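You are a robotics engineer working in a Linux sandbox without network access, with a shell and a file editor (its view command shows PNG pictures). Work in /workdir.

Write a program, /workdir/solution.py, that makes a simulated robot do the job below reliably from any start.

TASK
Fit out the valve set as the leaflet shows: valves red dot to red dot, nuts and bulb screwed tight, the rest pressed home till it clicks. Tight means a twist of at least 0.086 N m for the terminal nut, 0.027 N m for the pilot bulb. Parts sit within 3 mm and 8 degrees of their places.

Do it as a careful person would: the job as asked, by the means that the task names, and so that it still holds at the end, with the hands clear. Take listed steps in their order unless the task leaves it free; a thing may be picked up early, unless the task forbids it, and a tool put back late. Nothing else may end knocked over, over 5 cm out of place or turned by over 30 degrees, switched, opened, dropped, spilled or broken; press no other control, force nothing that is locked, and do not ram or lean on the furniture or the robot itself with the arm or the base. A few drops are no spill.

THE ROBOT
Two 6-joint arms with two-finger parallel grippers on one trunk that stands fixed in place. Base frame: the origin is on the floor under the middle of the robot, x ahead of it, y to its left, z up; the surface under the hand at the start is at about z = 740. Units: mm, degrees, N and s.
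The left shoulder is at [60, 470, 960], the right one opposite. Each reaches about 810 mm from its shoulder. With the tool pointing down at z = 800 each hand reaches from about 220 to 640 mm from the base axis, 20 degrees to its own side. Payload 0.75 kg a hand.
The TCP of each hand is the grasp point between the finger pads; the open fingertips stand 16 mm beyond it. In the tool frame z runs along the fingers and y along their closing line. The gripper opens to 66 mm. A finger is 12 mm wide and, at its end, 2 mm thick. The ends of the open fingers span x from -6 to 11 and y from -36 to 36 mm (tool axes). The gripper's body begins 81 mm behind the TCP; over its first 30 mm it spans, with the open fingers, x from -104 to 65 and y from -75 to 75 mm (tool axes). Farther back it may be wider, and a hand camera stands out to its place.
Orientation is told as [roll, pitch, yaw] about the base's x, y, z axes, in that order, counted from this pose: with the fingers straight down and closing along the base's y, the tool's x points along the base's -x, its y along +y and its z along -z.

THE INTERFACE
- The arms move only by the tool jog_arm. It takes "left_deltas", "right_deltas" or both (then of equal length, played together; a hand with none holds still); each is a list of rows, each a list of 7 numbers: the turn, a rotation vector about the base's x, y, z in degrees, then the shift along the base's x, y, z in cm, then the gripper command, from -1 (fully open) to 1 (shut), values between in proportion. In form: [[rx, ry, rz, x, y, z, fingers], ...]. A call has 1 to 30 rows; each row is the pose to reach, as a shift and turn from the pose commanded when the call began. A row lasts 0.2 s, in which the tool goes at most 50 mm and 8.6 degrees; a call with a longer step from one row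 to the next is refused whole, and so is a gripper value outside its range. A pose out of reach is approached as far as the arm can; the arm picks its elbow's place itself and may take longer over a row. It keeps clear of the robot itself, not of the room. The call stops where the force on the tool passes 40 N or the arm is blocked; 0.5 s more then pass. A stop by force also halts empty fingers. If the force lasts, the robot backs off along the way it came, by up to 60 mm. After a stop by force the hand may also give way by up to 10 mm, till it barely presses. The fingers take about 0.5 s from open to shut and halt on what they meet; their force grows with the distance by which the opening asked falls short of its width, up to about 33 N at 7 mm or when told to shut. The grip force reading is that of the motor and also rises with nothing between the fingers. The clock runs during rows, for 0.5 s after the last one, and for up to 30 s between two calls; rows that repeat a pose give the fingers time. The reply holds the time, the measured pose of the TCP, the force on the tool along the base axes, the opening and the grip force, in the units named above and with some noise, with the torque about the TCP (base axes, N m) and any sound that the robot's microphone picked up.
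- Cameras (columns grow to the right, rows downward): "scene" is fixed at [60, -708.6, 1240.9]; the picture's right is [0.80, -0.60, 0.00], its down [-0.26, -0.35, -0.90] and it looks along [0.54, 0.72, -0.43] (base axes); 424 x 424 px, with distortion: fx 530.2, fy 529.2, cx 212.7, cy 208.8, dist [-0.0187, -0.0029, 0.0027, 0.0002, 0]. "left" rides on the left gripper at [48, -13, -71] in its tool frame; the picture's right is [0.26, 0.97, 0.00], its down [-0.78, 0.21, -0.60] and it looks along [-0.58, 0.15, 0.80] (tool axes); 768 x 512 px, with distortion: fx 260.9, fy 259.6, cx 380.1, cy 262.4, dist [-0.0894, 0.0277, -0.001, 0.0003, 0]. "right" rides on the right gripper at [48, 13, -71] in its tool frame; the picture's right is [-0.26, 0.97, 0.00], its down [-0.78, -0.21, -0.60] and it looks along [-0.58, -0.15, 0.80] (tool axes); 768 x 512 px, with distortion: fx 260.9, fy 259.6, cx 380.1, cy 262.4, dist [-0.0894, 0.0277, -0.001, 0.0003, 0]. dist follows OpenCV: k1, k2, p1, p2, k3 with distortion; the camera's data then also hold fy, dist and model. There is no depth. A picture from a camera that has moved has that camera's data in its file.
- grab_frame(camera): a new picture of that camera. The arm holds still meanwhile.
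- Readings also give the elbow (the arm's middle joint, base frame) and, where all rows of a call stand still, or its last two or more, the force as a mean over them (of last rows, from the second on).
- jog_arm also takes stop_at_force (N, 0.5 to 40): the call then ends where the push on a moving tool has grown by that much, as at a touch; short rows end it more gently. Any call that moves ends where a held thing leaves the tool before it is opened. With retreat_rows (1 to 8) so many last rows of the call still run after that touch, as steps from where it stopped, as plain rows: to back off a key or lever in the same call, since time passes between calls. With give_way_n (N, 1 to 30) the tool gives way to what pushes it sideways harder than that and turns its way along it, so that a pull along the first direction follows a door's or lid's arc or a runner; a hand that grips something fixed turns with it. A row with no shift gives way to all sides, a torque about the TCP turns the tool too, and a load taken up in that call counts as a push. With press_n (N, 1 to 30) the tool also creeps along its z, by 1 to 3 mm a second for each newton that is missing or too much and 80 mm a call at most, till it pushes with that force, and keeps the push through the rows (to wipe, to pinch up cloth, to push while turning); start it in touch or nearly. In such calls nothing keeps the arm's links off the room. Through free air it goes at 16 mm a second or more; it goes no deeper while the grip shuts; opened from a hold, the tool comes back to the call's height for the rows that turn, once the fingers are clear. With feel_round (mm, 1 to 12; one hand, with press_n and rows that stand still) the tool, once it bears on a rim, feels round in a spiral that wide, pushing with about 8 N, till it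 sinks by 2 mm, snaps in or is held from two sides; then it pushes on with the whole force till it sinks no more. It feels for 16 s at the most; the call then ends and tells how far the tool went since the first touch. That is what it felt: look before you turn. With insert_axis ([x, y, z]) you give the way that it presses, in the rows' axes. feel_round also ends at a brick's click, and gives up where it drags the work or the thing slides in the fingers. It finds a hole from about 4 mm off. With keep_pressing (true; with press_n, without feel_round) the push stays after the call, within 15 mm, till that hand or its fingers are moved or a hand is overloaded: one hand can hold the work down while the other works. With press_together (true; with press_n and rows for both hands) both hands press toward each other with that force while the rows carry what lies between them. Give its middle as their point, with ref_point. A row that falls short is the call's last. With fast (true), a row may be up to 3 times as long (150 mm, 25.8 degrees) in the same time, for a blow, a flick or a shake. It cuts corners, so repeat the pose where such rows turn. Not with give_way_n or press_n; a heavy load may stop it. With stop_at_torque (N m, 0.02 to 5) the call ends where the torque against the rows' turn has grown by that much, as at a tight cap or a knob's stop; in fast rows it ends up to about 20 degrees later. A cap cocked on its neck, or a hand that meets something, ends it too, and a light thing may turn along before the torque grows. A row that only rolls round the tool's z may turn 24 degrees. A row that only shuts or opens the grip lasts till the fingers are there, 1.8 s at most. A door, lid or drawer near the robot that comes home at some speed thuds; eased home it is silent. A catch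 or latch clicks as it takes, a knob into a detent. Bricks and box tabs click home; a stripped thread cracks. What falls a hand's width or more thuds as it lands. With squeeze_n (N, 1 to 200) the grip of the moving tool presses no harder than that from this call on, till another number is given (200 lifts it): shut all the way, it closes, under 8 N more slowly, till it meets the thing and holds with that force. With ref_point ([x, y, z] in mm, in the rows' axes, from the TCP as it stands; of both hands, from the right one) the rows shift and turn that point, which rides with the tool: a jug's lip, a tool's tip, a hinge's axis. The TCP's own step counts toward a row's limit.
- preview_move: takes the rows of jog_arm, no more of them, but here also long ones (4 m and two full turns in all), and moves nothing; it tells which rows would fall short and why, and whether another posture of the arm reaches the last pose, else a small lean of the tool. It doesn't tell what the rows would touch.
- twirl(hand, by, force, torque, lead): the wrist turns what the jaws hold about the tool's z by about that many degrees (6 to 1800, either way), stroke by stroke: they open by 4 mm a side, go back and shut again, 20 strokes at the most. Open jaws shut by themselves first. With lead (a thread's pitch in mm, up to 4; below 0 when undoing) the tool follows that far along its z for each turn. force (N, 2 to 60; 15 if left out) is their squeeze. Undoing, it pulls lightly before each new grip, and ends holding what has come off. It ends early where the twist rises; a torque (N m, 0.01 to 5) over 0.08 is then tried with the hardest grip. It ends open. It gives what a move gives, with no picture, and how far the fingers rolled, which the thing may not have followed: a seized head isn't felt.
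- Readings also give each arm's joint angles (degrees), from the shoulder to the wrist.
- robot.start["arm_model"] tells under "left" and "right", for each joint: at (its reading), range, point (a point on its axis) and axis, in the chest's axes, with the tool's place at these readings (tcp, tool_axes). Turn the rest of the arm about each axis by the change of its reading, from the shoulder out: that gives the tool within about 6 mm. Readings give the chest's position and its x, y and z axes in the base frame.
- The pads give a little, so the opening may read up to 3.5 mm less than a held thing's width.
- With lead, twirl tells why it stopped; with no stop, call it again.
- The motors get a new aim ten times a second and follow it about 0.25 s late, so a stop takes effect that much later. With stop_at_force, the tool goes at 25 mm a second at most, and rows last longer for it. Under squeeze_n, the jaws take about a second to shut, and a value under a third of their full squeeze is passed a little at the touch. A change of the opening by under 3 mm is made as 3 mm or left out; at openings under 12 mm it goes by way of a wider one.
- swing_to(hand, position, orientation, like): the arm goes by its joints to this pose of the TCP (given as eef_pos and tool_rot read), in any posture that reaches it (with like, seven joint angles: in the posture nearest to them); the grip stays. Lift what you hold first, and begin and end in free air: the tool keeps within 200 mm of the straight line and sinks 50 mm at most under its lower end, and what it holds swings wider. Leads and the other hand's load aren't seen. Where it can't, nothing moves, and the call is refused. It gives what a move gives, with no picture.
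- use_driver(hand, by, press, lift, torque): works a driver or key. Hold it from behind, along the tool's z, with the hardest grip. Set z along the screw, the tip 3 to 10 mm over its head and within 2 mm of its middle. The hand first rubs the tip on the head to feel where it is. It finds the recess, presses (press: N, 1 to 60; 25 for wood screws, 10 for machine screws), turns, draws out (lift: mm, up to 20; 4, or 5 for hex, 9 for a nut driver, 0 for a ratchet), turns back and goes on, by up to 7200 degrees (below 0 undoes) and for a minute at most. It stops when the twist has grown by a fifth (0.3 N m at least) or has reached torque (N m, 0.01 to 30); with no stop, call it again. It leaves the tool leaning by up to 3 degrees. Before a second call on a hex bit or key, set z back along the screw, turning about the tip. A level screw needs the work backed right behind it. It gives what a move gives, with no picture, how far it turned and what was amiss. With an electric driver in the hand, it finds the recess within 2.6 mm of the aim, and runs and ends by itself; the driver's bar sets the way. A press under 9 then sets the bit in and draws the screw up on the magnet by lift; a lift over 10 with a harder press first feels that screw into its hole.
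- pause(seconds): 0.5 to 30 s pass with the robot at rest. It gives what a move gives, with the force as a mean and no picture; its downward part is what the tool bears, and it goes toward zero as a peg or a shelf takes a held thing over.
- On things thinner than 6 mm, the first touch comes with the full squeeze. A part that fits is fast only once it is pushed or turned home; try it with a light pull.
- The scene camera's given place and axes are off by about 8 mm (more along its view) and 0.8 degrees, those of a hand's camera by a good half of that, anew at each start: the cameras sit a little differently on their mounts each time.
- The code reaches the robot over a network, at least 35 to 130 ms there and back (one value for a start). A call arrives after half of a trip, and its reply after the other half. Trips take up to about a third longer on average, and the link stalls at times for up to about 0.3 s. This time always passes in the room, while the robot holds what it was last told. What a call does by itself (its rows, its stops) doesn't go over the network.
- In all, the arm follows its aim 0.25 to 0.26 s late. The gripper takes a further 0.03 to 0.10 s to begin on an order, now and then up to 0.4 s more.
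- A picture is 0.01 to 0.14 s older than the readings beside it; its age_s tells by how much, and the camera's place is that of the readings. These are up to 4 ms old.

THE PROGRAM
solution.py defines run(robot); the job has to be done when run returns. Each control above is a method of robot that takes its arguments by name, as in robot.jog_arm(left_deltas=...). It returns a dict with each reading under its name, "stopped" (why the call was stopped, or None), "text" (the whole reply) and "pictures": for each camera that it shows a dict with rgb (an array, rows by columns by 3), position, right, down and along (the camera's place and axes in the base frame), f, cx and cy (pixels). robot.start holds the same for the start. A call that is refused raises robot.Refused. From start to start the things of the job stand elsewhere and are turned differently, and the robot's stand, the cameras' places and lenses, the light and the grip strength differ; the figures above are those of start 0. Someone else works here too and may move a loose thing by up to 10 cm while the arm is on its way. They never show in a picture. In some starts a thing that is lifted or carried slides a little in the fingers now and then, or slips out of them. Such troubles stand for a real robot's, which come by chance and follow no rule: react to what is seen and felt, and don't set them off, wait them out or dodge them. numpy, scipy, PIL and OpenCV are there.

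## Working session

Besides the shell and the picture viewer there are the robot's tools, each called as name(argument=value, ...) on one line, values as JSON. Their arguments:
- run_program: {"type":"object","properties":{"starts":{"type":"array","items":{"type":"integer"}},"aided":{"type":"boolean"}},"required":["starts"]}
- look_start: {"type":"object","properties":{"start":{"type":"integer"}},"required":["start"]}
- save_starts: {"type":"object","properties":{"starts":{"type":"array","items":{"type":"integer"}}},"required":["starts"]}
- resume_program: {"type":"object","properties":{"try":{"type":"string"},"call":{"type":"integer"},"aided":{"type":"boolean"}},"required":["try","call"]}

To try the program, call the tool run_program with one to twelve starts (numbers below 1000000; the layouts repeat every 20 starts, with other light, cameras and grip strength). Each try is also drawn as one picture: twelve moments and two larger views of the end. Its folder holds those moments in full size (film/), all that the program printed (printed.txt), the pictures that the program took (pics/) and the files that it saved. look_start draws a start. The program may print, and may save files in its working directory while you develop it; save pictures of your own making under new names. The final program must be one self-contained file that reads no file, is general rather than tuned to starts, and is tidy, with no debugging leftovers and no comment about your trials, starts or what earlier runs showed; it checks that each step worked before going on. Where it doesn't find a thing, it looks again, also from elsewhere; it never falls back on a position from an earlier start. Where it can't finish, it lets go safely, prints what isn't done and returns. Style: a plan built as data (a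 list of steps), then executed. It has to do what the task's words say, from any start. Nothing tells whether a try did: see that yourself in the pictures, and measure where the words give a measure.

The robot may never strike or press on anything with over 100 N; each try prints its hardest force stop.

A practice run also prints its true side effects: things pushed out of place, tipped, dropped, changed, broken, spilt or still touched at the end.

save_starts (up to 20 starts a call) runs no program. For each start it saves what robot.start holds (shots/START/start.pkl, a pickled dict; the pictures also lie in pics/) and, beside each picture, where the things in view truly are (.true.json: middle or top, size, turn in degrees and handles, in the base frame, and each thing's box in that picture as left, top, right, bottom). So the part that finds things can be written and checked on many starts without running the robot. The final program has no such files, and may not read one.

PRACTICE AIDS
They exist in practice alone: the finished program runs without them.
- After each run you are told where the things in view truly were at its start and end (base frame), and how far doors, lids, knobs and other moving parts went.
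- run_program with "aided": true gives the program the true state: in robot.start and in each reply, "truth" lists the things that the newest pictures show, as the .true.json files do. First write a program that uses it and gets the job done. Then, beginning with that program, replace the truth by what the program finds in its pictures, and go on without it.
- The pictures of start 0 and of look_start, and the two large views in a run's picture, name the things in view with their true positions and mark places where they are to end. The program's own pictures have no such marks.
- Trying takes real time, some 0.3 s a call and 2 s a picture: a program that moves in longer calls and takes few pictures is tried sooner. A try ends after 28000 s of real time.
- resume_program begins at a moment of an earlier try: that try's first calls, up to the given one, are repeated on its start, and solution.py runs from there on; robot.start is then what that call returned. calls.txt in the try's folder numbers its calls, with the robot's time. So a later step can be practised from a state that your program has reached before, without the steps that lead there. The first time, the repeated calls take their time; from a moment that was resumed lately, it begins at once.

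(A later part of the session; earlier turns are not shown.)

```bash
cd /workdir; cat src/50_world.py src/60_planner.py
```

```text
# ----------------------------------------------------------------------------------------
# Where things truly are. One Kalman filter holds the arms' reading errors and the places
# of the case, the board and the rack; each part rides on one of these or on a hand.
# ----------------------------------------------------------------------------------------
ARM_DOUBT = np.r_[0.5, 0.5, 0.5, 1.5, 1.5, 3.5, [3.0] * 3, [1.0] * 3, [0.3] * 3, [0.3] * 3, [0.12] * 3]
LOCAL = slice(15, 21)


@dataclass(eq=False)
class Thing:
    name: str
    shape: Shape
    parent: object = None
    at: np.ndarray = field(default_factory=pose)
    kind: object = None
    home: bool = False                  # clicked in or screwed tight
    stuck: bool = False                 # in its socket, but it would not go home
    lost: bool = False                  # not where it is thought to be
    searches: int = 0
    mirages: list = field(default_factory=list)     # places where it seemed to be, but was not


def sweep(picture, camera, shape, at, radius, yaws, pitch=1.4, keep=6):
    """Slides and turns a shape over the table in a view from straight above; the likeliest (merit, pose) pairs."""
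    middle, size = at[:3, 3], norm(shape.solids[:, :3].max(0) - shape.solids[:, :3].min(0)) / 2 + 40
    count = 2 * int((radius + size + 30) / pitch)
    view = pose(camera[:3, 3], np.diag([1.0, -1.0, -1.0]))
    focus = (camera[2, 3] - middle[2]) / pitch
    centre = count / 2 - carry(inverse(view), middle)[:2] / pitch
    rays = np.dstack([(np.indices((count, count)).T - centre) / focus, np.ones((count, count))]).astype('f4')
    pixels = picture.project(rays @ (view[:3, :3].T @ camera[:3, :3]).astype('f4'))
    top = Picture(dict(rgb=picture.sample(pixels).astype('u1'), f=focus, cx=centre[0], cy=centre[1],
                       position=view[:3, 3], right=view[:3, 0], down=view[:3, 1], along=view[:3, 2]))
    maps = top.edge_maps() * picture.shows(pixels, 8)[::2, ::2]
    steps = np.arange(-radius, radius + 1, 2.2 * pitch, dtype='f4')
    found = []
    for yaw in yaws:
        turned = pose(middle, rz(yaw) @ at[:3, :3])
        outline = Outline(top, shape, inverse(view) @ turned, [], -UP, spacing=5.0)
        use = np.arange(0, outline.count, outline.count // 200 + 1)
        scale = focus / 2 / carry(outline.at, outline.points[use])[:, 2:]
        x, y = (np.clip(outline.pixels[use, k, None] / 2 + 0.25 + sign * scale * steps, 0, count // 2 - 1).astype(int)
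                for k, sign in ((0, 1), (1, -1)))
        plane = np.round(np.arctan2(*outline.normal[use].T[::-1]) / np.pi * 8).astype(int) % 8
        merit = np.zeros((len(steps), len(steps)), 'f4')
        for k, weight in enumerate(outline.weight[use] / outline.weight[use].sum()):
            merit += weight * maps[plane[k]][y[k]][:, x[k]]
        peaks = np.argwhere(merit == cv2.dilate(merit, np.ones((5, 5), 'u1')))
        for row, column in peaks[np.argsort(-merit[tuple(peaks.T)])[:keep]]:
            found.append((merit[row, column], shifted(turned, (steps[column], steps[row], 0))))
    return sorted(found, key=lambda pair: -pair[0])[:keep]


class World:
    def __init__(self, robot, stands, parts):
        self.stands, self.parts, self.sounds = stands, parts, []
        self.arms = {side: Arm(robot, side, self.sounds) for side in ('left', 'right')}
        self.slots, self.last_look, doubts = {}, {}, []
        for owner in [*self.arms.values(), *stands.values()]:
            doubt = ARM_DOUBT if isinstance(owner, Arm) else [100, 100, 0.5, 30]
            self.slots[owner] = np.arange(len(doubts), len(doubts) + len(doubt))
            doubts += list(doubt)
        self.state, self.variance = np.zeros(len(doubts)), np.diag(np.square(doubts))
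        self.mount_fits = {arm: [] for arm in self.arms.values()}

    def clicked(self):
        return any('snap' in sound or 'click' in sound for sound in self.sounds)

    def tool(self, arm, q=None, state=None):
        """The tool's true pose at the joint readings q."""
        errors = (self.state if state is None else state)[self.slots[arm]]
        q = arm.joints if q is None else q
        return twisted(shifted(arm.forward(q + errors[:6]), errors[6:9]), errors[9:15] + errors[LOCAL])

    def joints(self, arm, tool, near=None):
        """The joint readings at which the tool truly has this pose."""
        errors = self.state[self.slots[arm]]
        plain = shifted(tool, -errors[6:9]) @ inverse(twisted(pose(), errors[9:15] + errors[LOCAL]))
        return arm.solve(plain, arm.joints if near is None else near) - errors[:6]

    def camera(self, arm, state=None):
        return self.tool(arm, state=state) @ arm.mount

    def pose(self, thing, state=None):
        if isinstance(thing, Arm):
            return self.tool(thing, state=state)
        if thing in self.slots:
            x, y, z, yaw = (self.state if state is None else state)[self.slots[thing]]
            return pose(thing.at[:3, 3] + (x, y, z), rz(yaw) @ thing.at[:3, :3])
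        return thing.at if thing.parent is None else self.pose(thing.parent, state) @ thing.at

    def attach(self, part, parent, at=None):
        """Lets a part, at that pose in the base frame, ride on another parent."""
        at = self.pose(part) if at is None else at
        part.parent, part.at = parent, at if parent is None else inverse(self.pose(parent)) @ at

    def laden(self, stand, without=None):
        riders = [(part.shape, part.at) for part in self.parts.values() if part.parent is stand and part is not without]
        return Shape.joined([(stand.shape, pose())] + riders)

    def others(self, arm, *left_out):
        """All that may hide or lie behind something, in the frame of the arm's camera."""
        into = inverse(self.camera(arm))
        things = [*self.stands.values(), *self.parts.values()]
        return [(jaws_shape(round(arm.width, 1)), inverse(arm.mount))] + [
            (thing.shape, into @ self.pose(thing)) for thing in things
            if thing not in left_out and thing.parent not in left_out]

    def look(self, arm):
        """A new picture; the part of the arm's error that goes with its posture fades as it moves."""
        picture, local = arm.take_picture(), self.slots[arm][LOCAL]
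        kept = 0.93 * np.exp(-norm(arm.joints - self.last_look.get(arm, arm.joints)) / 30)
        self.state[local] *= kept
        self.variance[local] *= kept
        self.variance[:, local] *= kept
        self.variance[local, local] += (1 - kept ** 2) * ARM_DOUBT[LOCAL] ** 2
        self.last_look[arm] = arm.joints
        return picture

    def calibrate(self, arm, picture):
        """Finds from the fingers' edges how the camera sits on its mount; tells whether it is sure."""
        prior, jaws, up = inverse(arm.told_mount), jaws_shape(round(arm.width, 1)), picture.told[2, :3]
        spread = adjoint(arm.told_mount) @ np.diag([3.5, 3.5, 6, 0.4, 0.4, 0.4])
        fits = self.mount_fits[arm]
        sure = any(fit.support > 0.7 for fit in fits)
        start = inverse(arm.mount) if sure else locate(picture, jaws, prior, spread, [], up, 2500, len(fits)).at
        fit = refine(picture, jaws, start, prior, spread, [], up)
        fits.append(Fit(fit.at, fit.information, fit.support, fit.count, fit.score))
        best = max(fits, key=lambda f: f.support)
        use = [f for f in fits if f.support > best.support - 0.15 and norm(twist_between(best.at, f.at)) < 2]
        weights = [f.information + np.linalg.inv(spread @ spread.T) for f in use]
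        pull = sum(weight @ twist_between(best.at, f.at) for weight, f in zip(weights, use))
        arm.mount = inverse(twisted(best.at, np.linalg.solve(sum(weights), pull)))
        return best.support > 0.7

    def _expect(self, arm, stand, state):
        """The stand's pose in the camera, and how its twist depends on the state."""
        seen = lambda s: inverse(self.camera(arm, s)) @ self.pose(stand, s)
        at, slope = seen(state), np.zeros((6, len(state)))
        for k in np.r_[self.slots[arm], self.slots[stand]]:
            slope[:, k] = twist_between(at, seen(state + 0.01 * (np.arange(len(state)) == k))) * 100
        return at, slope

    def _learn(self, arm, stand, fit):
        state, noise = self.state, fit.noise()
        for _ in range(3):
            at, slope = self._expect(arm, stand, state)
            gain = self.variance @ slope.T @ np.linalg.inv(slope @ self.variance @ slope.T + noise)
            step = self.state + gain @ (twist_between(at, fit.at) + slope @ (state - self.state)) - state
            state = state + step
            if abs(step).max() < 0.5:
                break
        self.state, self.variance = state, self.variance - gain @ slope @ self.variance
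        self.variance = (self.variance + self.variance.T) / 2

    def track(self, arm, picture, stand, without=None):
        """Fits a stand near where it is thought to be and learns from it; False if it is in view but not there."""
        at, slope = self._expect(arm, stand, self.state)
        shape, others = self.laden(stand, without), self.others(arm, stand)
        if without is not None and without.parent is stand:
            others.append((without.shape, at @ without.at))
        slots, best, variances = self.slots[stand], None, []
        for creep in (0.12, 0.6, 4.0):
            variances.append(self.variance.copy())
            variances[-1][slots, slots] += (creep * np.array([1, 1, 0, 0.35])) ** 2
        for variance in variances[::2]:
            spread = np.linalg.cholesky(2 * slope @ variance @ slope.T + np.diag([0.5] * 3 + [0.25] * 3) ** 2)
            fit = locate(picture, shape, at, spread, others, self.camera(arm)[2, :3])
            note('track', picture, stand.name, fit, twist_between(at, fit.at))
            if fit.count < 60:
                return True
            if best is None or fit.support > best.support + 0.06:
                best = fit
            if best.support > 0.46:
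                break
        if best.support < 0.28:
            return False
        miss = twist_between(at, best.at)
        for self.variance in variances:
            if miss @ np.linalg.solve(slope @ self.variance @ slope.T + best.noise(), miss) < 25:
                break
            note('creep')
        self._learn(arm, stand, best)
        return True

    def find(self, arm, picture, stand, radius, yaws):
        """Searches a picture widely for a stand, forgetting where it was; tells whether it was found."""
        camera, shape = self.camera(arm), self.laden(stand)
        others, fits = self.others(arm, *self.stands.values()), []
        for _, at in sweep(picture, camera, shape, self.pose(stand), radius, yaws):
            at = inverse(camera) @ at
            spread = np.diag([3.5, 3.5, 0, 1.8, 1.8, 2.2])
            spread[:3, 2] = 9 * unit(inverse(at)[:3, 3])
            fit = locate(picture, shape, at, spread, others, camera[2, :3])
            fits.append(refine(picture, shape, fit.at, fit.at, spread, others, camera[2, :3]))
            if fits[-1].support > 0.55:
                break
        fit = max(fits, key=lambda f: f.support * (f.count >= 80))
        note('find', picture, stand.name, fit, [round(f.support, 2) for f in fits])
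        if fit.support < 0.4 or fit.count < 80:
            return False
        at, slots = camera @ fit.at, self.slots[stand]
        stand.at = pose((*at[:2, 3], TABLE), rz(heading(at[:, 0])))
        slots = slots[[0, 1, 3]]
        self.state[slots], self.variance[slots], self.variance[:, slots] = 0, 0, 0
        self.variance[slots, slots] = 50 ** 2
        self._learn(arm, stand, fit)
        return True
# ----------------------------------------------------------------------------------------
# Choosing grasps and ways. Most sockets lie beyond the reach of an upright tool, so the
# hand takes each part at the lean that it will need when it sets the part down.
# ----------------------------------------------------------------------------------------
STRAIGHT_WRIST = np.array([0, 0, 0, 0, 70, 0])
PAD, TIP = 3.0, 16.5                    # tool x of the pads' middle, tool z of the fingertips
ANY_TURN = tuple(range(0, 360, 15))


@dataclass(eq=False)
class Kind:
    """How a sort of part is held and fitted; heights count from the part's underside."""
    width: float                        # between the jaws
    tips: float                         # height of the fingertips
    bite: float                         # from the fingertips up to the gripped point
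    top: float                          # height of its top
    entry: float                        # height over its seat at which it first meets the case
    caught: float                       # height over its seat below which it is surely on or in its socket
    turns: tuple = ANY_TURN             # turns that leave the part looking the same
    closing: tuple = (0,)               # the jaws' closing line, as turns from the part's y
    room: float = 14.0                  # how much wider than the part the jaws open
    rolls: bool = False                 # whether it is round about the closing line
    stands: bool = True                 # whether it can be stood on the table
    sunk: float = 0.0                   # how deep it sits in its store
    squeeze: float = 200.0              # N; this much is no limit
    strokes: tuple = (0,)               # degrees by which it may be screwed on with one grip, the best first
    turning: float = 0.0                # degrees within which it should come down its thread
    twist: float = 0.0                  # N m at which it is tight
    last_squeeze: float = 200.0         # N, for tightening it
    rests: tuple = ((0, 0, 0),)         # how it may come to lie, as rotation vectors
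    dot: tuple = ()                     # the place of its red dot


@dataclass
class Grasp:
    cost: float
    arm: Arm
    pick: np.ndarray                    # the tool's pose in the frame of the part as it lies
    place: np.ndarray                   # the tool's pose in the frame of the seat
    stroke: float = 0.0


def hold(kind, heading_, lean):
    """The tool's pose in a part's frame; a positive lean lowers the camera's side."""
    height = kind.top / 2 if kind.rolls else kind.tips + kind.bite * np.cos(lean * RAD) + 5 * abs(np.sin(lean * RAD))
    return pose((0, 0, height), rz(heading_) @ ry(-lean) @ DOWN) @ pose((-PAD, 0, kind.bite - TIP))


@functools.lru_cache(maxsize=32)
def hand_points(sign, width):
    """Points all over the gripper, in the tool's frame."""
    points, along = [], np.linspace(0, 1, 16)[:, None] ** 1.4
    for side in (-1, 1):
        inner, back = finger_corners(side, width)
        ridges = np.array([a + along * (b - a) for a, b in (inner[[0, 4]], inner[[1, 2]], back[[1, 2]], back[[0, 4]])])
        points += [*ridges, *(ridges + np.roll(ridges, 1, 0)) / 2]
        points.append(list(itertools.product((16, 27), side * (width / 2 + np.array([8, 17, 27])), (-41, -50, -60))))
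    for x, y, z in (((-30, -15, 0, 14, 28), np.linspace(-75, 75, 11), (-74, -100)),
                    ((44, 55, 66), -13 * sign + np.array([-11, 0, 11]), (-68, -80, -94)),
                    ((-104, -80, -55), (-26, 0, 26), (-92, -118, -145)),
                    ((-35, 0, 35), (-35, 0, 35), (-125, -150, -175, -200))):
        points.append(list(itertools.product(x, y, z)))
    return np.concatenate(points)


class Planner:
    def __init__(self, world):
        self.world = world

    def obstacles(self, *left_out):
        things = [*self.world.stands.values(), *self.world.parts.values()]
        return Shape.joined([(thing.shape, self.world.pose(thing)) for thing in things
                             if thing not in left_out and not isinstance(thing.parent, Arm)], edges=False)

    @staticmethod
    def clearance(obstacles, points):
        return min([points[:, 2].min() - TABLE] + [obstacles.distance(points[k:k + 150], 12.0)
                                                   for k in range(0, len(points), 150)])

    def strain(self, arm, tool):
        """How awkward a pose is for an arm; infinite where it cannot work there."""
        if arm.stretch(tool) > 610:
            return np.inf
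        q = self.world.joints(arm, tool, STRAIGHT_WRIST)
        stretch = arm.stretch(arm.forward(q))
        if stretch > 594 or abs(q[4]) < 9 or (q < JOINT_RANGE[0]).any() or (q > JOINT_RANGE[1] - 2).any():
            return np.inf
        return (max(0, stretch - 556) / 15) ** 2 + (max(0, 30 - abs(q[4])) / 11) ** 2 + (q[3] / 110) ** 2 + (q[5] / 130) ** 2

    def crowding(self, arm, tool, width, obstacles, rises=(0, 14, 32)):
        points = carry(tool, hand_points(arm.sign, round(width)))
        gap = min(self.clearance(obstacles, points + rise * UP) for rise in rises)
        return np.inf if gap < 1.0 else (max(0, 6 - gap) / 2.2) ** 2

    def best_hold(self, arm, kind, at, holds, obstacles, bound, stroke=0.0):
        """The least (cost, hold) below bound among some holds on a part at this pose, where a stroke begins."""
        best, turned = (bound, None), [at @ pose(axes=rz(a)) for a in sorted({stroke / 2, 0, -stroke / 2})]
        strains = [max(self.strain(arm, a @ h) for a in turned) + extra for extra, h in holds]
        for k in np.argsort(strains):
            if strains[k] >= best[0]:
                break
            cost = strains[k] + max(self.crowding(arm, a @ holds[k][1], kind.width + kind.room, obstacles) for a in turned)
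            if cost < best[0]:
                best = (cost, pose(axes=rz(stroke / 2)) @ holds[k][1])
        return best

    def grasp(self, part, source, seat, bound=60.0, kind=None):
        """The easiest way for one hand to bring a part from source to seat, or None."""
        kind, obstacles, best = kind or part.kind, self.obstacles(part), Grasp(bound, None, None, None)
        price = lambda lean: (lean / 22) ** 2 + (0.6 if lean < 0 else 0)
        families = sorted(((price(lean) + 2 * k, stroke, [(0, hold(kind, closing + yaw, lean)) for yaw in kind.turns])
                           for lean in range(-64, 65, 4) for closing in kind.closing
                           for k, stroke in enumerate(kind.strokes)), key=lambda family: family[0])
        if kind.rolls:
            families = [(0, 0, [(cost / 2, h) for cost, _, holds in families for _, h in holds])]
        for (cost, stroke, holds), arm in itertools.product(families, self.world.arms.values()):
            if cost >= best.cost:
                break
            if max(norm(at[:3, 3] - arm.shoulder) for at in (source, seat)) > 830:
                continue
            placing, place = self.best_hold(arm, kind, seat, holds, obstacles, best.cost - cost, stroke)
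            if place is not None:
                picking, pick = self.best_hold(arm, kind, source, holds, obstacles, best.cost - cost - placing)
                if pick is not None:
                    best = Grasp(cost + placing + picking, arm, pick, place, stroke)
        return best if best.arm else None

    def fingertips_on(self, part, seat):
        """How a hand best stands on a seated part: (arm, opening, tool in the seat's frame, touching point)."""
        kind = replace(part.kind, width=0.4 * part.kind.width, room=0, tips=part.kind.top, bite=0, rolls=False)
        grasp = self.grasp(part, seat, seat, kind=kind)
        if grasp is None:
            raise Trouble(f'the top of the {part.name} is out of reach')
        point = np.array([PAD + np.clip(-35 * grasp.place[2, 0], -4.9, 4.9), 0, TIP])
        return grasp.arm, kind.width, pose(kind.top * UP, grasp.place[:3, :3]) @ pose(-point), point

    def by_way_of_table(self, part, source, seat, bound=60.0):
        """A free spot on the table from which another grasp gets the part to its seat: (grasp, spot) or None."""
        obstacles, case = self.obstacles(part), self.world.pose(self.world.stands['case'])
        spots = [np.array([x, case[1, 3] + y, TABLE]) for y in (0, -50, 50) for x in (case[0, 3] - 175, 290)]
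        ring = np.array([(55 * np.cos(a), 55 * np.sin(a), 10) for a in np.arange(24) * np.pi / 12] + [(0, 0, 10)])
        best = None
        for spot in [spot for spot in spots if obstacles.distance(spot + ring) > 5][:3]:
            for yaw in (0,) if part.kind.turns == ANY_TURN else (0, 45, -45):
                rest = pose(spot, rz(yaw) @ seat[:3, :3])
                onward = self.grasp(part, rest, seat, bound=bound)
                first = onward and self.grasp(part, source, rest, bound=bound - onward.cost)
                if first:
                    bound, best = first.cost + onward.cost - 0.5, (first, rest)
            if best:
                return best

    def within_reach(self, arm, tool, pivot):
        """The pose, leant about a point of the tool toward the shoulder by as much as it takes to reach it."""
        point = carry(tool, pivot)
        for _ in range(8):
            if arm.stretch(arm.forward(self.world.joints(arm, tool))) < 598:
                return tool
            tool = pose(point, turn(unit(np.cross(arm.shoulder - point, tool[:3, 2])))) @ pose(-point) @ tool
        raise BadGrip('the place is out of reach with this grip')

    def raised(self, arm, tool, rise, near):
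        """The joints for a pose lifted by rise, drawn in toward the shoulder if need be."""
        tool = shifted(tool, rise * UP)
        inward = unit((arm.shoulder - tool[:3, 3]) * [1, 1, 0])
        for _ in range(40):
            q = self.world.joints(arm, tool, near)
            if arm.stretch(arm.forward(q)) < 601:
                break
            tool = shifted(tool, 2 * inward)
        return q

    def way(self, arm, q):
        """How far to rise here, and how far above the goal to arrive, for a clear swing between."""
        obstacles, here, there = self.obstacles(), self.world.tool(arm), self.world.tool(arm, q)
        points = hand_points(arm.sign, round(arm.width))[::2]
        if arm.held:
            points = np.r_[points, carry(arm.held.at, arm.held.shape.edges[::5, :3])]
        for level in min(here[2, 3], there[2, 3]) + np.arange(0, 281, 35):
            rises = [max(0, level - tool[2, 3]) for tool in (here, there)]
            a, b = self.raised(arm, here, rises[0], arm.joints), self.raised(arm, there, rises[1], q)
            steps = np.linspace(0, 1, 3 + int(abs(b - a).max() / 2.5))
            if all(self.clearance(obstacles, carry(self.world.tool(arm, a + (b - a) * s), points)) > 11 for s in steps):
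                break
        return rises
```

```bash
cd /workdir; cat src/70_hands.py src/75_seeker.py src/90_plan.py
```

```text
# ----------------------------------------------------------------------------------------
# Moving and looking
# ----------------------------------------------------------------------------------------
FINGERTIPS = np.array([PAD, 0, TIP])
# How a held part may have moved: along and about the tool's axes, and straight down. Still, slid, or knocked.
HOLD_DOUBTS = ((0.7, 0.4, 0.6, 1, 3, 1, 0.3), (0.9, 0.4, 0.9, 1.2, 8, 1.2, 4), (2.5, 0.5, 2.5, 2, 20, 2, 6))
DEPTH_DOUBT = 2.5                       # of a distance that is judged by a part's size in the picture


def leaning(place, heading_, lean):
    return pose(place, rz(heading_) @ ry(-lean) @ DOWN)


def above(at, height):
    return shifted(at, height * UP)


def level_spread(at, doubts):
    """Doubts along and about the base's axes, as twists of a thing at that pose."""
    return adjoint(pose(axes=at[:3, :3].T)) @ np.diag(doubts)


class Hands:
    def __init__(self, world):
        self.world, self.planner, self.case = world, Planner(world), world.stands['case']
        self.arm = world.arms['right']      # the arm at work
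        self.depth_error = 0.0              # by how much the held part looks farther than it is

    def glide(self, arm, tool, step=14.0):
        """A straight move to a true pose."""
        start = self.world.tool(arm)
        twist, path = twist_between(start, tool), [arm.joints]
        count = int(max(norm(twist[:3]) / step, norm(twist[3:]) / 5)) + 1
        for k in range(1, count + 1):
            q = self.planner.raised(arm, twisted(start, twist * k / count), 0, path[-1])
            path.append(rolled_near(q, path[-1], 12))
        stopped = arm.trace(path[1:])
        note('glide', 'err', (self.world.tool(arm) - tool)[:3, 3], 'rot', turn_of(self.world.tool(arm)[:3, :3] @ tool[:3, :3].T), 'q', arm.joints, 'e', arm.joints - arm.aim)
        if stopped:
            raise Trouble(f'the {arm.side} arm was {stopped}')

    def rise(self, arm, height):
        self.glide(arm, above(self.world.tool(arm), height), step=20.0)

    def settle(self, arm, tool, point, tolerance=1.0):
        """Brings a point of the tool to where it is at that pose; returns by how much it is off."""
        for _ in range(2):
            self.glide(arm, tool)
            miss = carry(self.world.tool(arm), point) - carry(tool, point)
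            if norm(miss[:2]) < tolerance and abs(miss[2]) < 2 * tolerance:
                break
        return miss

    def swivel(self, arm, axis, grip, angle, **options):
        """Turns the tool about the z of the pose axis; grip is its pose there at the angle 0."""
        path, start = [arm.joints], heading((inverse(axis) @ self.world.tool(arm) @ inverse(grip))[:, 0])
        for a in np.linspace(start, angle, int(abs(angle - start) / 7) + 2):
            path.append(self.world.joints(arm, axis @ pose(axes=rz(a)) @ grip, path[-1]))
        stopped = arm.trace(path[1:], **options)
        if stopped:
            raise Trouble(f'the {arm.side} arm was {stopped}')

    def travel(self, arm, tool):
        """Goes to a pose by a clear way."""
        q = self.planner.raised(arm, tool, 0, STRAIGHT_WRIST)
        here, there = self.planner.way(arm, q)
        if here > 1:
            self.rise(arm, here)
        stopped = arm.swing(self.planner.raised(arm, tool, there, q))
        if stopped:
            raise Trouble(f'the {arm.side} arm was {stopped}')
        if there > 1:
            self.glide(arm, tool)

    def stand_by(self, arm):
        home = leaning((330, 330 * arm.sign, 990), 0, 0)
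        if norm((self.world.tool(arm) - home)[:3, 3]) > 60:
            self.travel(arm, home)

    def use(self, arm):
        """Puts an arm to work, with the other one out of its way."""
        for other in self.world.arms.values():
            if other is not arm:
                self.stand_by(other)
        self.arm = arm

    def find_stand(self, arm, stand):
        """Searches for a stand from above, from several sides if need be."""
        middle = self.world.pose(stand)[:3, 3]
        for back, aside, height in ((110, 0, 1000), (150, 70, 1000), (90, -70, 1020), (170, 0, 950)):
            place = min(middle[0] - back, 440), middle[1] + aside + 50 * arm.sign * (stand is self.case), height
            self.travel(arm, leaning(place, 0, 8))
            picture = self.world.look(arm)
            if not arm.held:
                self.world.calibrate(arm, picture)
            if self.world.find(arm, picture, stand, 130, np.arange(-42, 43, 3.5)):
                return
        raise Trouble(f'the {stand.name} was not found')

    def survey(self, first_looks, close_looks):
        """Finds the stands, and learns how the cameras sit and how the arms' readings err."""
        world = self.world
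        for side, name in first_looks:
            self.arm = world.arms[side]
            self.find_stand(self.arm, world.stands[name])
        for rounds in range(3):
            sure = {}
            for side, names, place, heading_, lean in close_looks:
                arm = world.arms[side]
                self.use(arm)
                self.travel(arm, leaning(carry(world.pose(world.stands[names[0]]), place), heading_ + 20 * rounds, lean))
                picture = world.look(arm)
                sure[side] = world.calibrate(arm, picture)
                for name in names:
                    world.track(arm, picture, world.stands[name])
            if all(sure.values()):
                return

    def look(self, arm, stand, without=None):
        """A new picture, in which the stand has to be where it was."""
        picture = self.world.look(arm)
        if not self.world.track(arm, picture, stand, without):
            self.find_stand(arm, stand)
            raise Trouble(f'the {stand.name} had to be found again')
        return picture

    def fit_part(self, arm, picture, part, at, spreads):
        """Fits a part round a pose, within ever wider spreads until it fits well; returns (support, pose)."""
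        camera, best = self.world.camera(arm), None
        prior, others = inverse(camera) @ at, self.world.others(arm, part)
        for spread in spreads:
            fit = locate(picture, part.shape, prior, spread, others, camera[2, :3])
            note('part', picture, part.name, fit, 'score', fit.score, twist_between(prior, fit.at))
            if best is None or fit.support > best.support + 0.08:
                best = fit
            if best.support > 0.5:
                break
        return best.support, camera @ best.at

    def look_at_held(self, arm, stand):
        """Looks how the held part sits in the fingers, in which it may have slid or turned."""
        part, picture = arm.held, self.look(arm, stand)
        at, into = self.world.pose(part), adjoint(inverse(part.at) @ pose(FINGERTIPS - 2 * UP))
        ray = unit(carry(at, part.kind.top / 2 * UP) - self.world.camera(arm)[:3, 3])
        down, deep = (np.r_[at[:3, :3].T @ way, 0, 0, 0] for way in (UP, ray))
        spreads = [np.c_[into @ np.diag(doubts[:6]), doubts[6] * down, DEPTH_DOUBT * deep] for doubts in HOLD_DOUBTS]
        expected = shifted(at, self.depth_error * ray)
        support, seen = self.fit_part(arm, picture, part, expected, spreads)
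        if support < 0.18:
            raise BadGrip(f'the {part.name} is not seen well in the fingers')
        twist = twist_between(expected, seen)
        spread = min(spreads, key=lambda s: twist @ np.linalg.solve(s @ s.T, twist) + np.linalg.slogdet(s @ s.T)[1])
        self.depth_error += DEPTH_DOUBT * np.linalg.lstsq(spread, twist, rcond=None)[0][-1]
        note('held', [s is spread for s in spreads].index(True), 'depth', self.depth_error, 'change', np.linalg.solve(into, twist_between(at, shifted(seen, -self.depth_error * ray))))
        self.world.attach(part, arm, shifted(seen, -self.depth_error * ray))
# ----------------------------------------------------------------------------------------
# Keeping track of the loose parts, which may be moved by someone or slip out of the fingers
# ----------------------------------------------------------------------------------------
SIGHT_DOUBTS = ((1.5, 1.5, 0.3, 0.3, 0.3, 2), (6, 6, 0.5, 0.5, 0.5, 8), (4, 4, 3, 8, 8, 10))
LEVELS = TABLE + np.array([0, 8, 18.8, PANEL, PANEL + 13])      # heights of what a part can lie on
FAINT, CLEAR = 3.5, 9.5                 # merits of a match: worth a closer look, and sure
FIELD = np.array([[260, -400, TABLE], [690, 400, 900]])         # beyond this the hands might meet the room


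def resting(shape, place, axes):
    """The pose of a shape with these axes whose middle is over that place and whose lowest point is at its height."""
    points = shape.edges[:, :3] @ axes.T
    return pose(place - np.r_[(points.min(0) + points.max(0))[:2] / 2, points[:, 2].min()], axes)


def body(part, at):
    """Points on and in a part that has this pose."""
    return carry(at, np.r_[part.shape.edges[::4, :3], part.shape.solids[:, :3]])


def can_rest(points, obstacles, give):
    """Whether a body is clear of other things, within give, and stands on the table or on one of them."""
    if obstacles.distance(points) < -give:
        return False
    if points[:, 2].min() < TABLE + 4:
        return obstacles.distance(np.array([[*points.mean(0)[:2], TABLE + 4]])) > -2
    return obstacles.distance(points - 4 * UP) < -0.5


def likeness(picture, shape, fit, others, up):
    """By how much the colours within a fitted outline are better explained with the shape than without it."""
    low, high = fit.outline.pixels.min(0), fit.outline.pixels.max(0)
    pixels = low + (high - low) * (np.indices((16, 16)).reshape(2, -1).T + 0.5) / 16
    rays, seen, misses = picture.rays(pixels), np.log(picture.sample(pixels[None])[0] + 25), []
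    for sight in (Sight(others), Sight([(shape, fit.at)] + others)):
        _, which, facing = sight.cast(rays)
        miss = seen - np.log(sight.colours(which, facing, up) + 25)
        misses.append(np.minimum(np.hypot(miss.mean(1) / 3, miss.std(1) * np.sqrt(3)), 0.45))
    own = (which >= 0) & (which < sight.first[1])
    steady = sight.solids[which[own], 7]
    return (misses[0] - misses[1])[own] @ steady / max(steady.sum(), 0.3 * own.sum(), 4)


class Seeker(Hands):
    def turn_to_dot(self, picture, part, at):
        """The pose, turned about its own z so that the part's red dot lies where the picture is reddest."""
        if not part.kind.dot:
            return at
        turned = [at @ pose(axes=rz(angle)) for angle in range(0, 360, 4)]
        into = inverse(self.world.camera(self.arm))
        colours = picture.sample(picture.project(np.array([[carry(into @ t, part.kind.dot) for t in turned]])))[0]
        red = (colours[:, 0] - colours[:, 1:].max(1)) / (colours[:, 0] + 60)
        red = np.convolve(np.r_[red[-2:], red, red[:2]], np.ones(5) / 5, 'valid')
        note('dot', red[0], red.max(), red.argmax() * 4, np.median(red))
        return turned[red.argmax()] if red.max() > red[0] + 0.1 else at

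    def sight(self, arm, part):
        """Looks exactly where a part that is to be picked up stands; returns the picture."""
        at = before = self.world.pose(part)
        picture = self.look(arm, part.parent or self.case, without=part)
        spreads = [level_spread(at, doubts) for doubts in SIGHT_DOUBTS[:3 if part.searches or part.parent is self.case else 2]]
        support, at = self.fit_part(arm, picture, part, at, spreads)
        if support < 0.17:
            part.mirages.append(before[:3, 3])
            raise Trouble(f'the {part.name} is not where it was')
        if part.kind.dot:
            at = self.fit_part(arm, picture, part, self.turn_to_dot(picture, part, at), spreads[:1])[1]
        self.world.attach(part, part.parent, at)
        if norm((at - before)[:3, 3]) > 12 or abs(twist_between(before, at)[5]) > 15 and part.kind.turns != ANY_TURN:
            raise Trouble(f'the {part.name} does not stand as it did')
        return picture

    def check_neighbours(self, arm, picture, part):
        """A part near by that has left its place may now be in the fingers' way."""
        world, camera = self.world, self.world.camera(arm)
        for other in world.parts.values():
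            if other is part or other.lost or other.parent is self.case:
                continue
            if norm((world.pose(other) - world.pose(part))[:2, 3]) < 140:
                at, spread = inverse(camera) @ world.pose(other), level_spread(world.pose(other), SIGHT_DOUBTS[0])
                fit = refine(picture, other.shape, at, at, spread, world.others(arm, other), camera[2, :3])
                if fit.count >= 40 and fit.support < 0.15:
                    other.lost = True
                    raise Trouble(f'the {other.name} is not where it was')

    def look_over(self, part, spot, height, heading_=0):
        """Looks at a spot from about that high, between the open fingers of the hand that gets there best."""
        world, kind, obstacles = self.world, replace(part.kind, width=66, room=0), self.planner.obstacles()
        spot = pose(np.clip(spot, *FIELD))
        views = [((lean / 20) ** 2 + ((yaw - heading_) / 40) ** 2 + more / 20,
                  leaning((0, 0, 0), yaw, lean) @ pose((15, 0, -(height + more) / np.cos(lean * RAD))))
                 for lean in range(0, 49, 12) for yaw in range(-100, 101, 25) for more in range(0, 91, 30)]
        best = {arm: self.planner.best_hold(arm, kind, spot, views, obstacles, 60) for arm in world.arms.values()}
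        arm = min(best, key=lambda a: best[a][0] - (a is self.arm))
        if best[arm][1] is None:
            return None
        self.use(arm)
        self.travel(arm, spot @ best[arm][1])
        arm.open(66)
        picture = self.look(arm, self.case, without=part)
        for stand in world.stands.values():
            if stand is not self.case:
                world.track(arm, picture, stand, part)
        return picture

    def sweep_for(self, picture, part, spot):
        """Poses round a spot at which the picture has edges like the part's, standing or lying on something."""
        camera, obstacles = self.world.camera(self.arm), self.planner.obstacles(part)
        case, eye, found = inverse(self.world.pose(self.case)), camera[:3, 3], []
        for dx, dy, tilt in itertools.product((-90, 0, 90), (-90, 0, 90), part.kind.rests):
            tile = spot[:2] + (dx, dy)
            beside_case = float(max(abs(carry(case, (*tile, 0))[:2]) - (150, 95)))
            yaws = (0,) if len(part.kind.turns) > 2 or part.kind.dot else range(0, 360 // len(part.kind.turns), 12)
            for level in [TABLE + 5] * (beside_case > -45) + [TABLE + PANEL] * (beside_case < 45):
                at = resting(part.shape, np.r_[tile, level], turn(tilt))
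                if picture.shows(picture.project(carry(inverse(camera), at[:3, 3])), -40):
                    found += sweep(picture, camera, part.shape, at, 48, range(0, 360, 12) if any(tilt) else yaws, 0.6, 3)
        for _, at in sorted(found, key=lambda pair: -pair[0])[:24]:
            points = body(part, at)
            centre, lowest = points.mean(0), points[:, 2].min()
            for level in LEVELS[abs(LEVELS - lowest) < 20]:
                shift = (eye - centre) * (level - lowest) / (eye - centre)[2]
                if can_rest(points + shift, obstacles, 2.5 + part.kind.sunk / 4):
                    yield shifted(at, shift)

    def matches(self, picture, part, poses, sockets):
        """How likely it is that the part is near each of these poses: (merit, pose) pairs, the best first."""
        camera, others, found = self.world.camera(self.arm), self.world.others(self.arm, part), []
        obstacles = self.planner.obstacles(part)
        for at in poses:
            spread = level_spread(at, (3, 3, 1, 2, 2, 7))
            fit = locate(picture, part.shape, inverse(camera) @ at, spread, others, camera[2, :3])
            at = camera @ fit.at
            place, upright = at[:3, 3], at[2, 2] > 0.8
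            astray = [norm(place - likely[:3, 3]) for likely in (self.world.pose(part), *sockets)]
            socketed = upright and min(astray[1:]) < 12
            if (fit.count >= 20 and fit.support > 0.22 and norm(place - np.clip(place, *FIELD)) < 45
                    and (socketed or can_rest(body(part, at), obstacles, 4.5))):
                odds = (1.2 if socketed else 1 if upright else 0.6) / (1 + (min(astray) / 250) ** 2)
                odds *= 0.6 ** sum(norm(place - mirage) < 8 for mirage in part.mirages)
                found.append((odds * (fit.score + 35 * likeness(picture, part.shape, fit, others, camera[2, :3])), at))
                note('match', picture, part.name, fit, 'score', fit.score, 'merit', found[-1][0], place, 'tilt', angle_between(at[:3, 2], UP)) if found[-1][0] > FAINT else 0
        found.sort(key=lambda pair: -pair[0])
        note('best', np.array([f[0] for f in found[:3]]))
        return [(merit, self.turn_to_dot(picture, part, at)) for merit, at in found if merit > FAINT]

    def sightings(self, part, sockets):
        """Looks where the part was, at the sockets and all around, and closer at the best matches."""
        last, middle, checked = self.world.pose(part), part.kind.top / 2 * UP, []
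        likely = [last, *sockets]
        spots = [at[:3, 3] for at in likely] + [last[:3, 3] + 130 * rz(angle)[:, 0] for angle in range(0, 360, 60)]
        for spot, heading_ in zip(sorted(spots, key=lambda s: norm(s - last[:3, 3])), itertools.cycle((0, 50, -50))):
            picture = self.look_over(part, spot + middle, 115, heading_)
            if picture is None:
                continue
            found = self.matches(picture, part, [*likely, *self.sweep_for(picture, part, spot)], sockets)
            places = ((merit, carry(at, middle)) for merit, at in found)
            fresh = ((merit, place) for merit, place in places if all(norm(place - p) > 8 for p in checked))
            for merit, place in itertools.islice(fresh, 2):
                checked.append(place)
                picture = self.look_over(part, place, 55 + middle[2])
                near = [at for _, at in found if norm(carry(at, middle) - place) < 20]
                for closer, at in self.matches(picture, part, near, sockets)[:1] if picture else ():
                    yield np.sqrt(merit * closer), at

    def seek(self, part, sockets):
        """Takes the first clear sighting of a part, or else the best one; tells whether there was any."""
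        world, merit, at = self.world, 0, None
        part.searches += 1
        for sighting in self.sightings(part, sockets):
            merit, at = max((merit, at), sighting, key=lambda pair: pair[0])
            if merit > CLEAR:
                break
        if merit:
            sunk = LEVELS[:2] - body(part, at)[:, 2].min()
            at = above(at, max([0, *sunk[sunk < 4]]))
            under = [s for s in world.stands.values() if s.shape.distance(body(part, inverse(world.pose(s)) @ at)) < 3]
            note('FOUND', part, merit, under[0] if under else None, at[:3, 3], 'tilt', angle_between(at[:3, 2], UP), 'moved', norm((at - world.pose(part))[:3, 3]))
            world.attach(part, under[0] if under else None, at)
            part.lost = False
        return not part.lost
# ----------------------------------------------------------------------------------------
# The job
# ----------------------------------------------------------------------------------------
UPRIGHT, LYING = (0, 0, 0), (0, 90, 0)
RESISTOR = Kind(width=42.2, tips=2, bite=3.5, top=12, entry=6, caught=7.5, turns=(0, 180), closing=(90,), room=10,
                rolls=True, stands=False, sunk=2)
BULB = Kind(width=16, tips=16.5, bite=5, top=31.5, entry=9.8, caught=6.5, room=10, squeeze=12, strokes=(90, 70, 50),
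            turning=1200, twist=0.027, last_squeeze=16, stands=False, sunk=9.5, rests=(UPRIGHT, LYING))
STRAP = Kind(width=12.1, tips=0.5, bite=6, top=9.1, entry=10.5, caught=3.5, turns=(0, 180))
NUT = Kind(width=18.7, tips=4.5, bite=4, top=11.25, entry=9.7, caught=7, room=10, squeeze=24, strokes=(70, 55, 40),
           turning=3200, twist=0.086, rests=(UPRIGHT, LYING))
KNOB = Kind(width=20.8, tips=3.5, bite=4.5, top=17.2, entry=12, caught=8.5, rests=(UPRIGHT, LYING))
WHEEL = Kind(width=28.3, tips=7, bite=4, top=19.5, entry=13, caught=8.5)
CONDENSER = Kind(width=16.2, tips=22, bite=8, top=44.9, entry=12, caught=9, turns=(0, 180), closing=(90,),
                 stands=False, sunk=11.5, rests=(UPRIGHT, LYING))
COIL = Kind(width=14.5, tips=56, bite=8, top=77, entry=12, caught=9.3, turns=(0, 180), closing=(90,),
            stands=False, sunk=11, rests=(UPRIGHT, LYING))
VALVE = Kind(width=39.5, tips=55, bite=8, top=84, entry=12, caught=9.5, turns=(0,), closing=ANY_TURN, room=12,
             sunk=11, rests=(UPRIGHT, (0, 84.5, 0)), dot=(0, -10.47, 83.6))


@dataclass
class Step:
    name: str
    kind: Kind
    shape: Shape
    stand: str                          # what the part lies on at first
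    store: tuple                        # its place there
    seat: tuple                         # its place on the case, the height counted from the panel
    actions: tuple                      # names of the Fitter's actions

    @property
    def place(self):
        return pose(np.add(self.seat, (0, 0, PANEL)))


PRESS, SCREW, LAY = (('fetch', 'insert', last, 'confirm') for last in ('press', 'screw', 'lay'))
PLAN = [
    Step('resistor', RESISTOR, resistor_shape(), 'board', (-25.9, 30.9, 7.8), (26, 2, 4), PRESS),
    Step('pilot bulb', BULB, bulb_shape(), 'board', (34, -19, 8), (124, 2, 2.9), SCREW),
    Step('copper strap', STRAP, strap_shape(), 'board', (-26, -19, 16), (103, -60, 11.6), LAY),
    Step('left nut', NUT, nut_shape(), 'board', (-30, -100, 8), (80, -60, 13.1), SCREW),
    Step('right nut', NUT, nut_shape(), 'board', (30, -100, 8), (126, -60, 13.1), SCREW),
    Step('left knob', KNOB, knob_shape(), 'board', (-30, -59, 8), (-4, -60, 1.9), PRESS),
    Step('right knob', KNOB, knob_shape(), 'board', (30, -59, 8), (34, -60, 1.9), PRESS),
    Step('left wheel', WHEEL, wheel_shape(), 'board', (-30, 95, 8), (-115, -58, 1.9), PRESS),
    Step('right wheel', WHEEL, wheel_shape(), 'board', (30, 95, 8), (-57, -58, 1.9), PRESS),
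    Step('condenser', CONDENSER, condenser_shape(), 'board', (32.1, 31, 10), (78, 2, 1), PRESS),
    Step('green coil', COIL, coil_shape(GREEN), 'rack', (-33.15, -75, 8), (-74, 2, 1), PRESS),
    Step('yellow coil', COIL, coil_shape(YELLOW), 'rack', (-33.15, 0, 8), (-28, 2, 1), PRESS),
    Step('red coil', COIL, coil_shape(CRIMSON), 'rack', (-33.15, 75, 8), (-120, 2, 1), PRESS),
    Step('third valve', VALVE, valve_shape(MIRROR), 'rack', (25, -96, 8), (36, 60.3, 1), PRESS),
    Step('second valve', VALVE, valve_shape(MIRROR), 'rack', (25, -32, 8), (-36, 60.3, 1), PRESS),
    Step('blue valve', VALVE, valve_shape(BLUE), 'rack', (25, 32, 8), (108, 60.3, 1), PRESS),
    Step('first valve', VALVE, valve_shape(MIRROR), 'rack', (25, 96, 8), (-108, 60.3, 1), PRESS),
]

# Each stand: its shape and about where to begin looking for it.
STANDS = {'rack': (rack_shape(), (520, 250)), 'board': (board_shape(), (520, -280)), 'case': (case_shape(), (520, -10))}
FIRST_LOOKS = [('left', 'rack'), ('right', 'board'), ('right', 'case')]
# The hand, the stands it sees, and its place over the first of them, its heading and its lean.
CLOSE_LOOKS = [('right', ('case', 'board'), (60, -70, 170), 30, 20),
               ('right', ('board', 'case'), (0, -30, 150), 0, 0),
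               ('left', ('case', 'rack'), (-60, -70, 170), -30, 20),
               ('left', ('rack', 'case'), (0, -70, 190), 0, 0)]


def furnish(robot):
    stands = {name: Thing(name, shape, at=pose((*place, TABLE), rz(-90))) for name, (shape, place) in STANDS.items()}
    parts = {step.name: Thing(step.name, step.shape, stands[step.stand], pose(step.store), step.kind) for step in PLAN}
    return World(robot, stands, parts)


def run(robot):
    fitter, undone = Fitter(furnish(robot), PLAN), list(PLAN)
    try:
        fitter.survey(FIRST_LOOKS, CLOSE_LOOKS)
        while undone:
            note('=====', undone[0].name, fitter)
            fitter.carry_out(undone[0])
            undone.pop(0)
    except Trouble as trouble:
        print(f'Stopped: {trouble}.')
    fitter.withdraw()
    print('Not done: ' + ', '.join(step.name for step in undone) + '.' if undone else 'All parts are fitted.')
```

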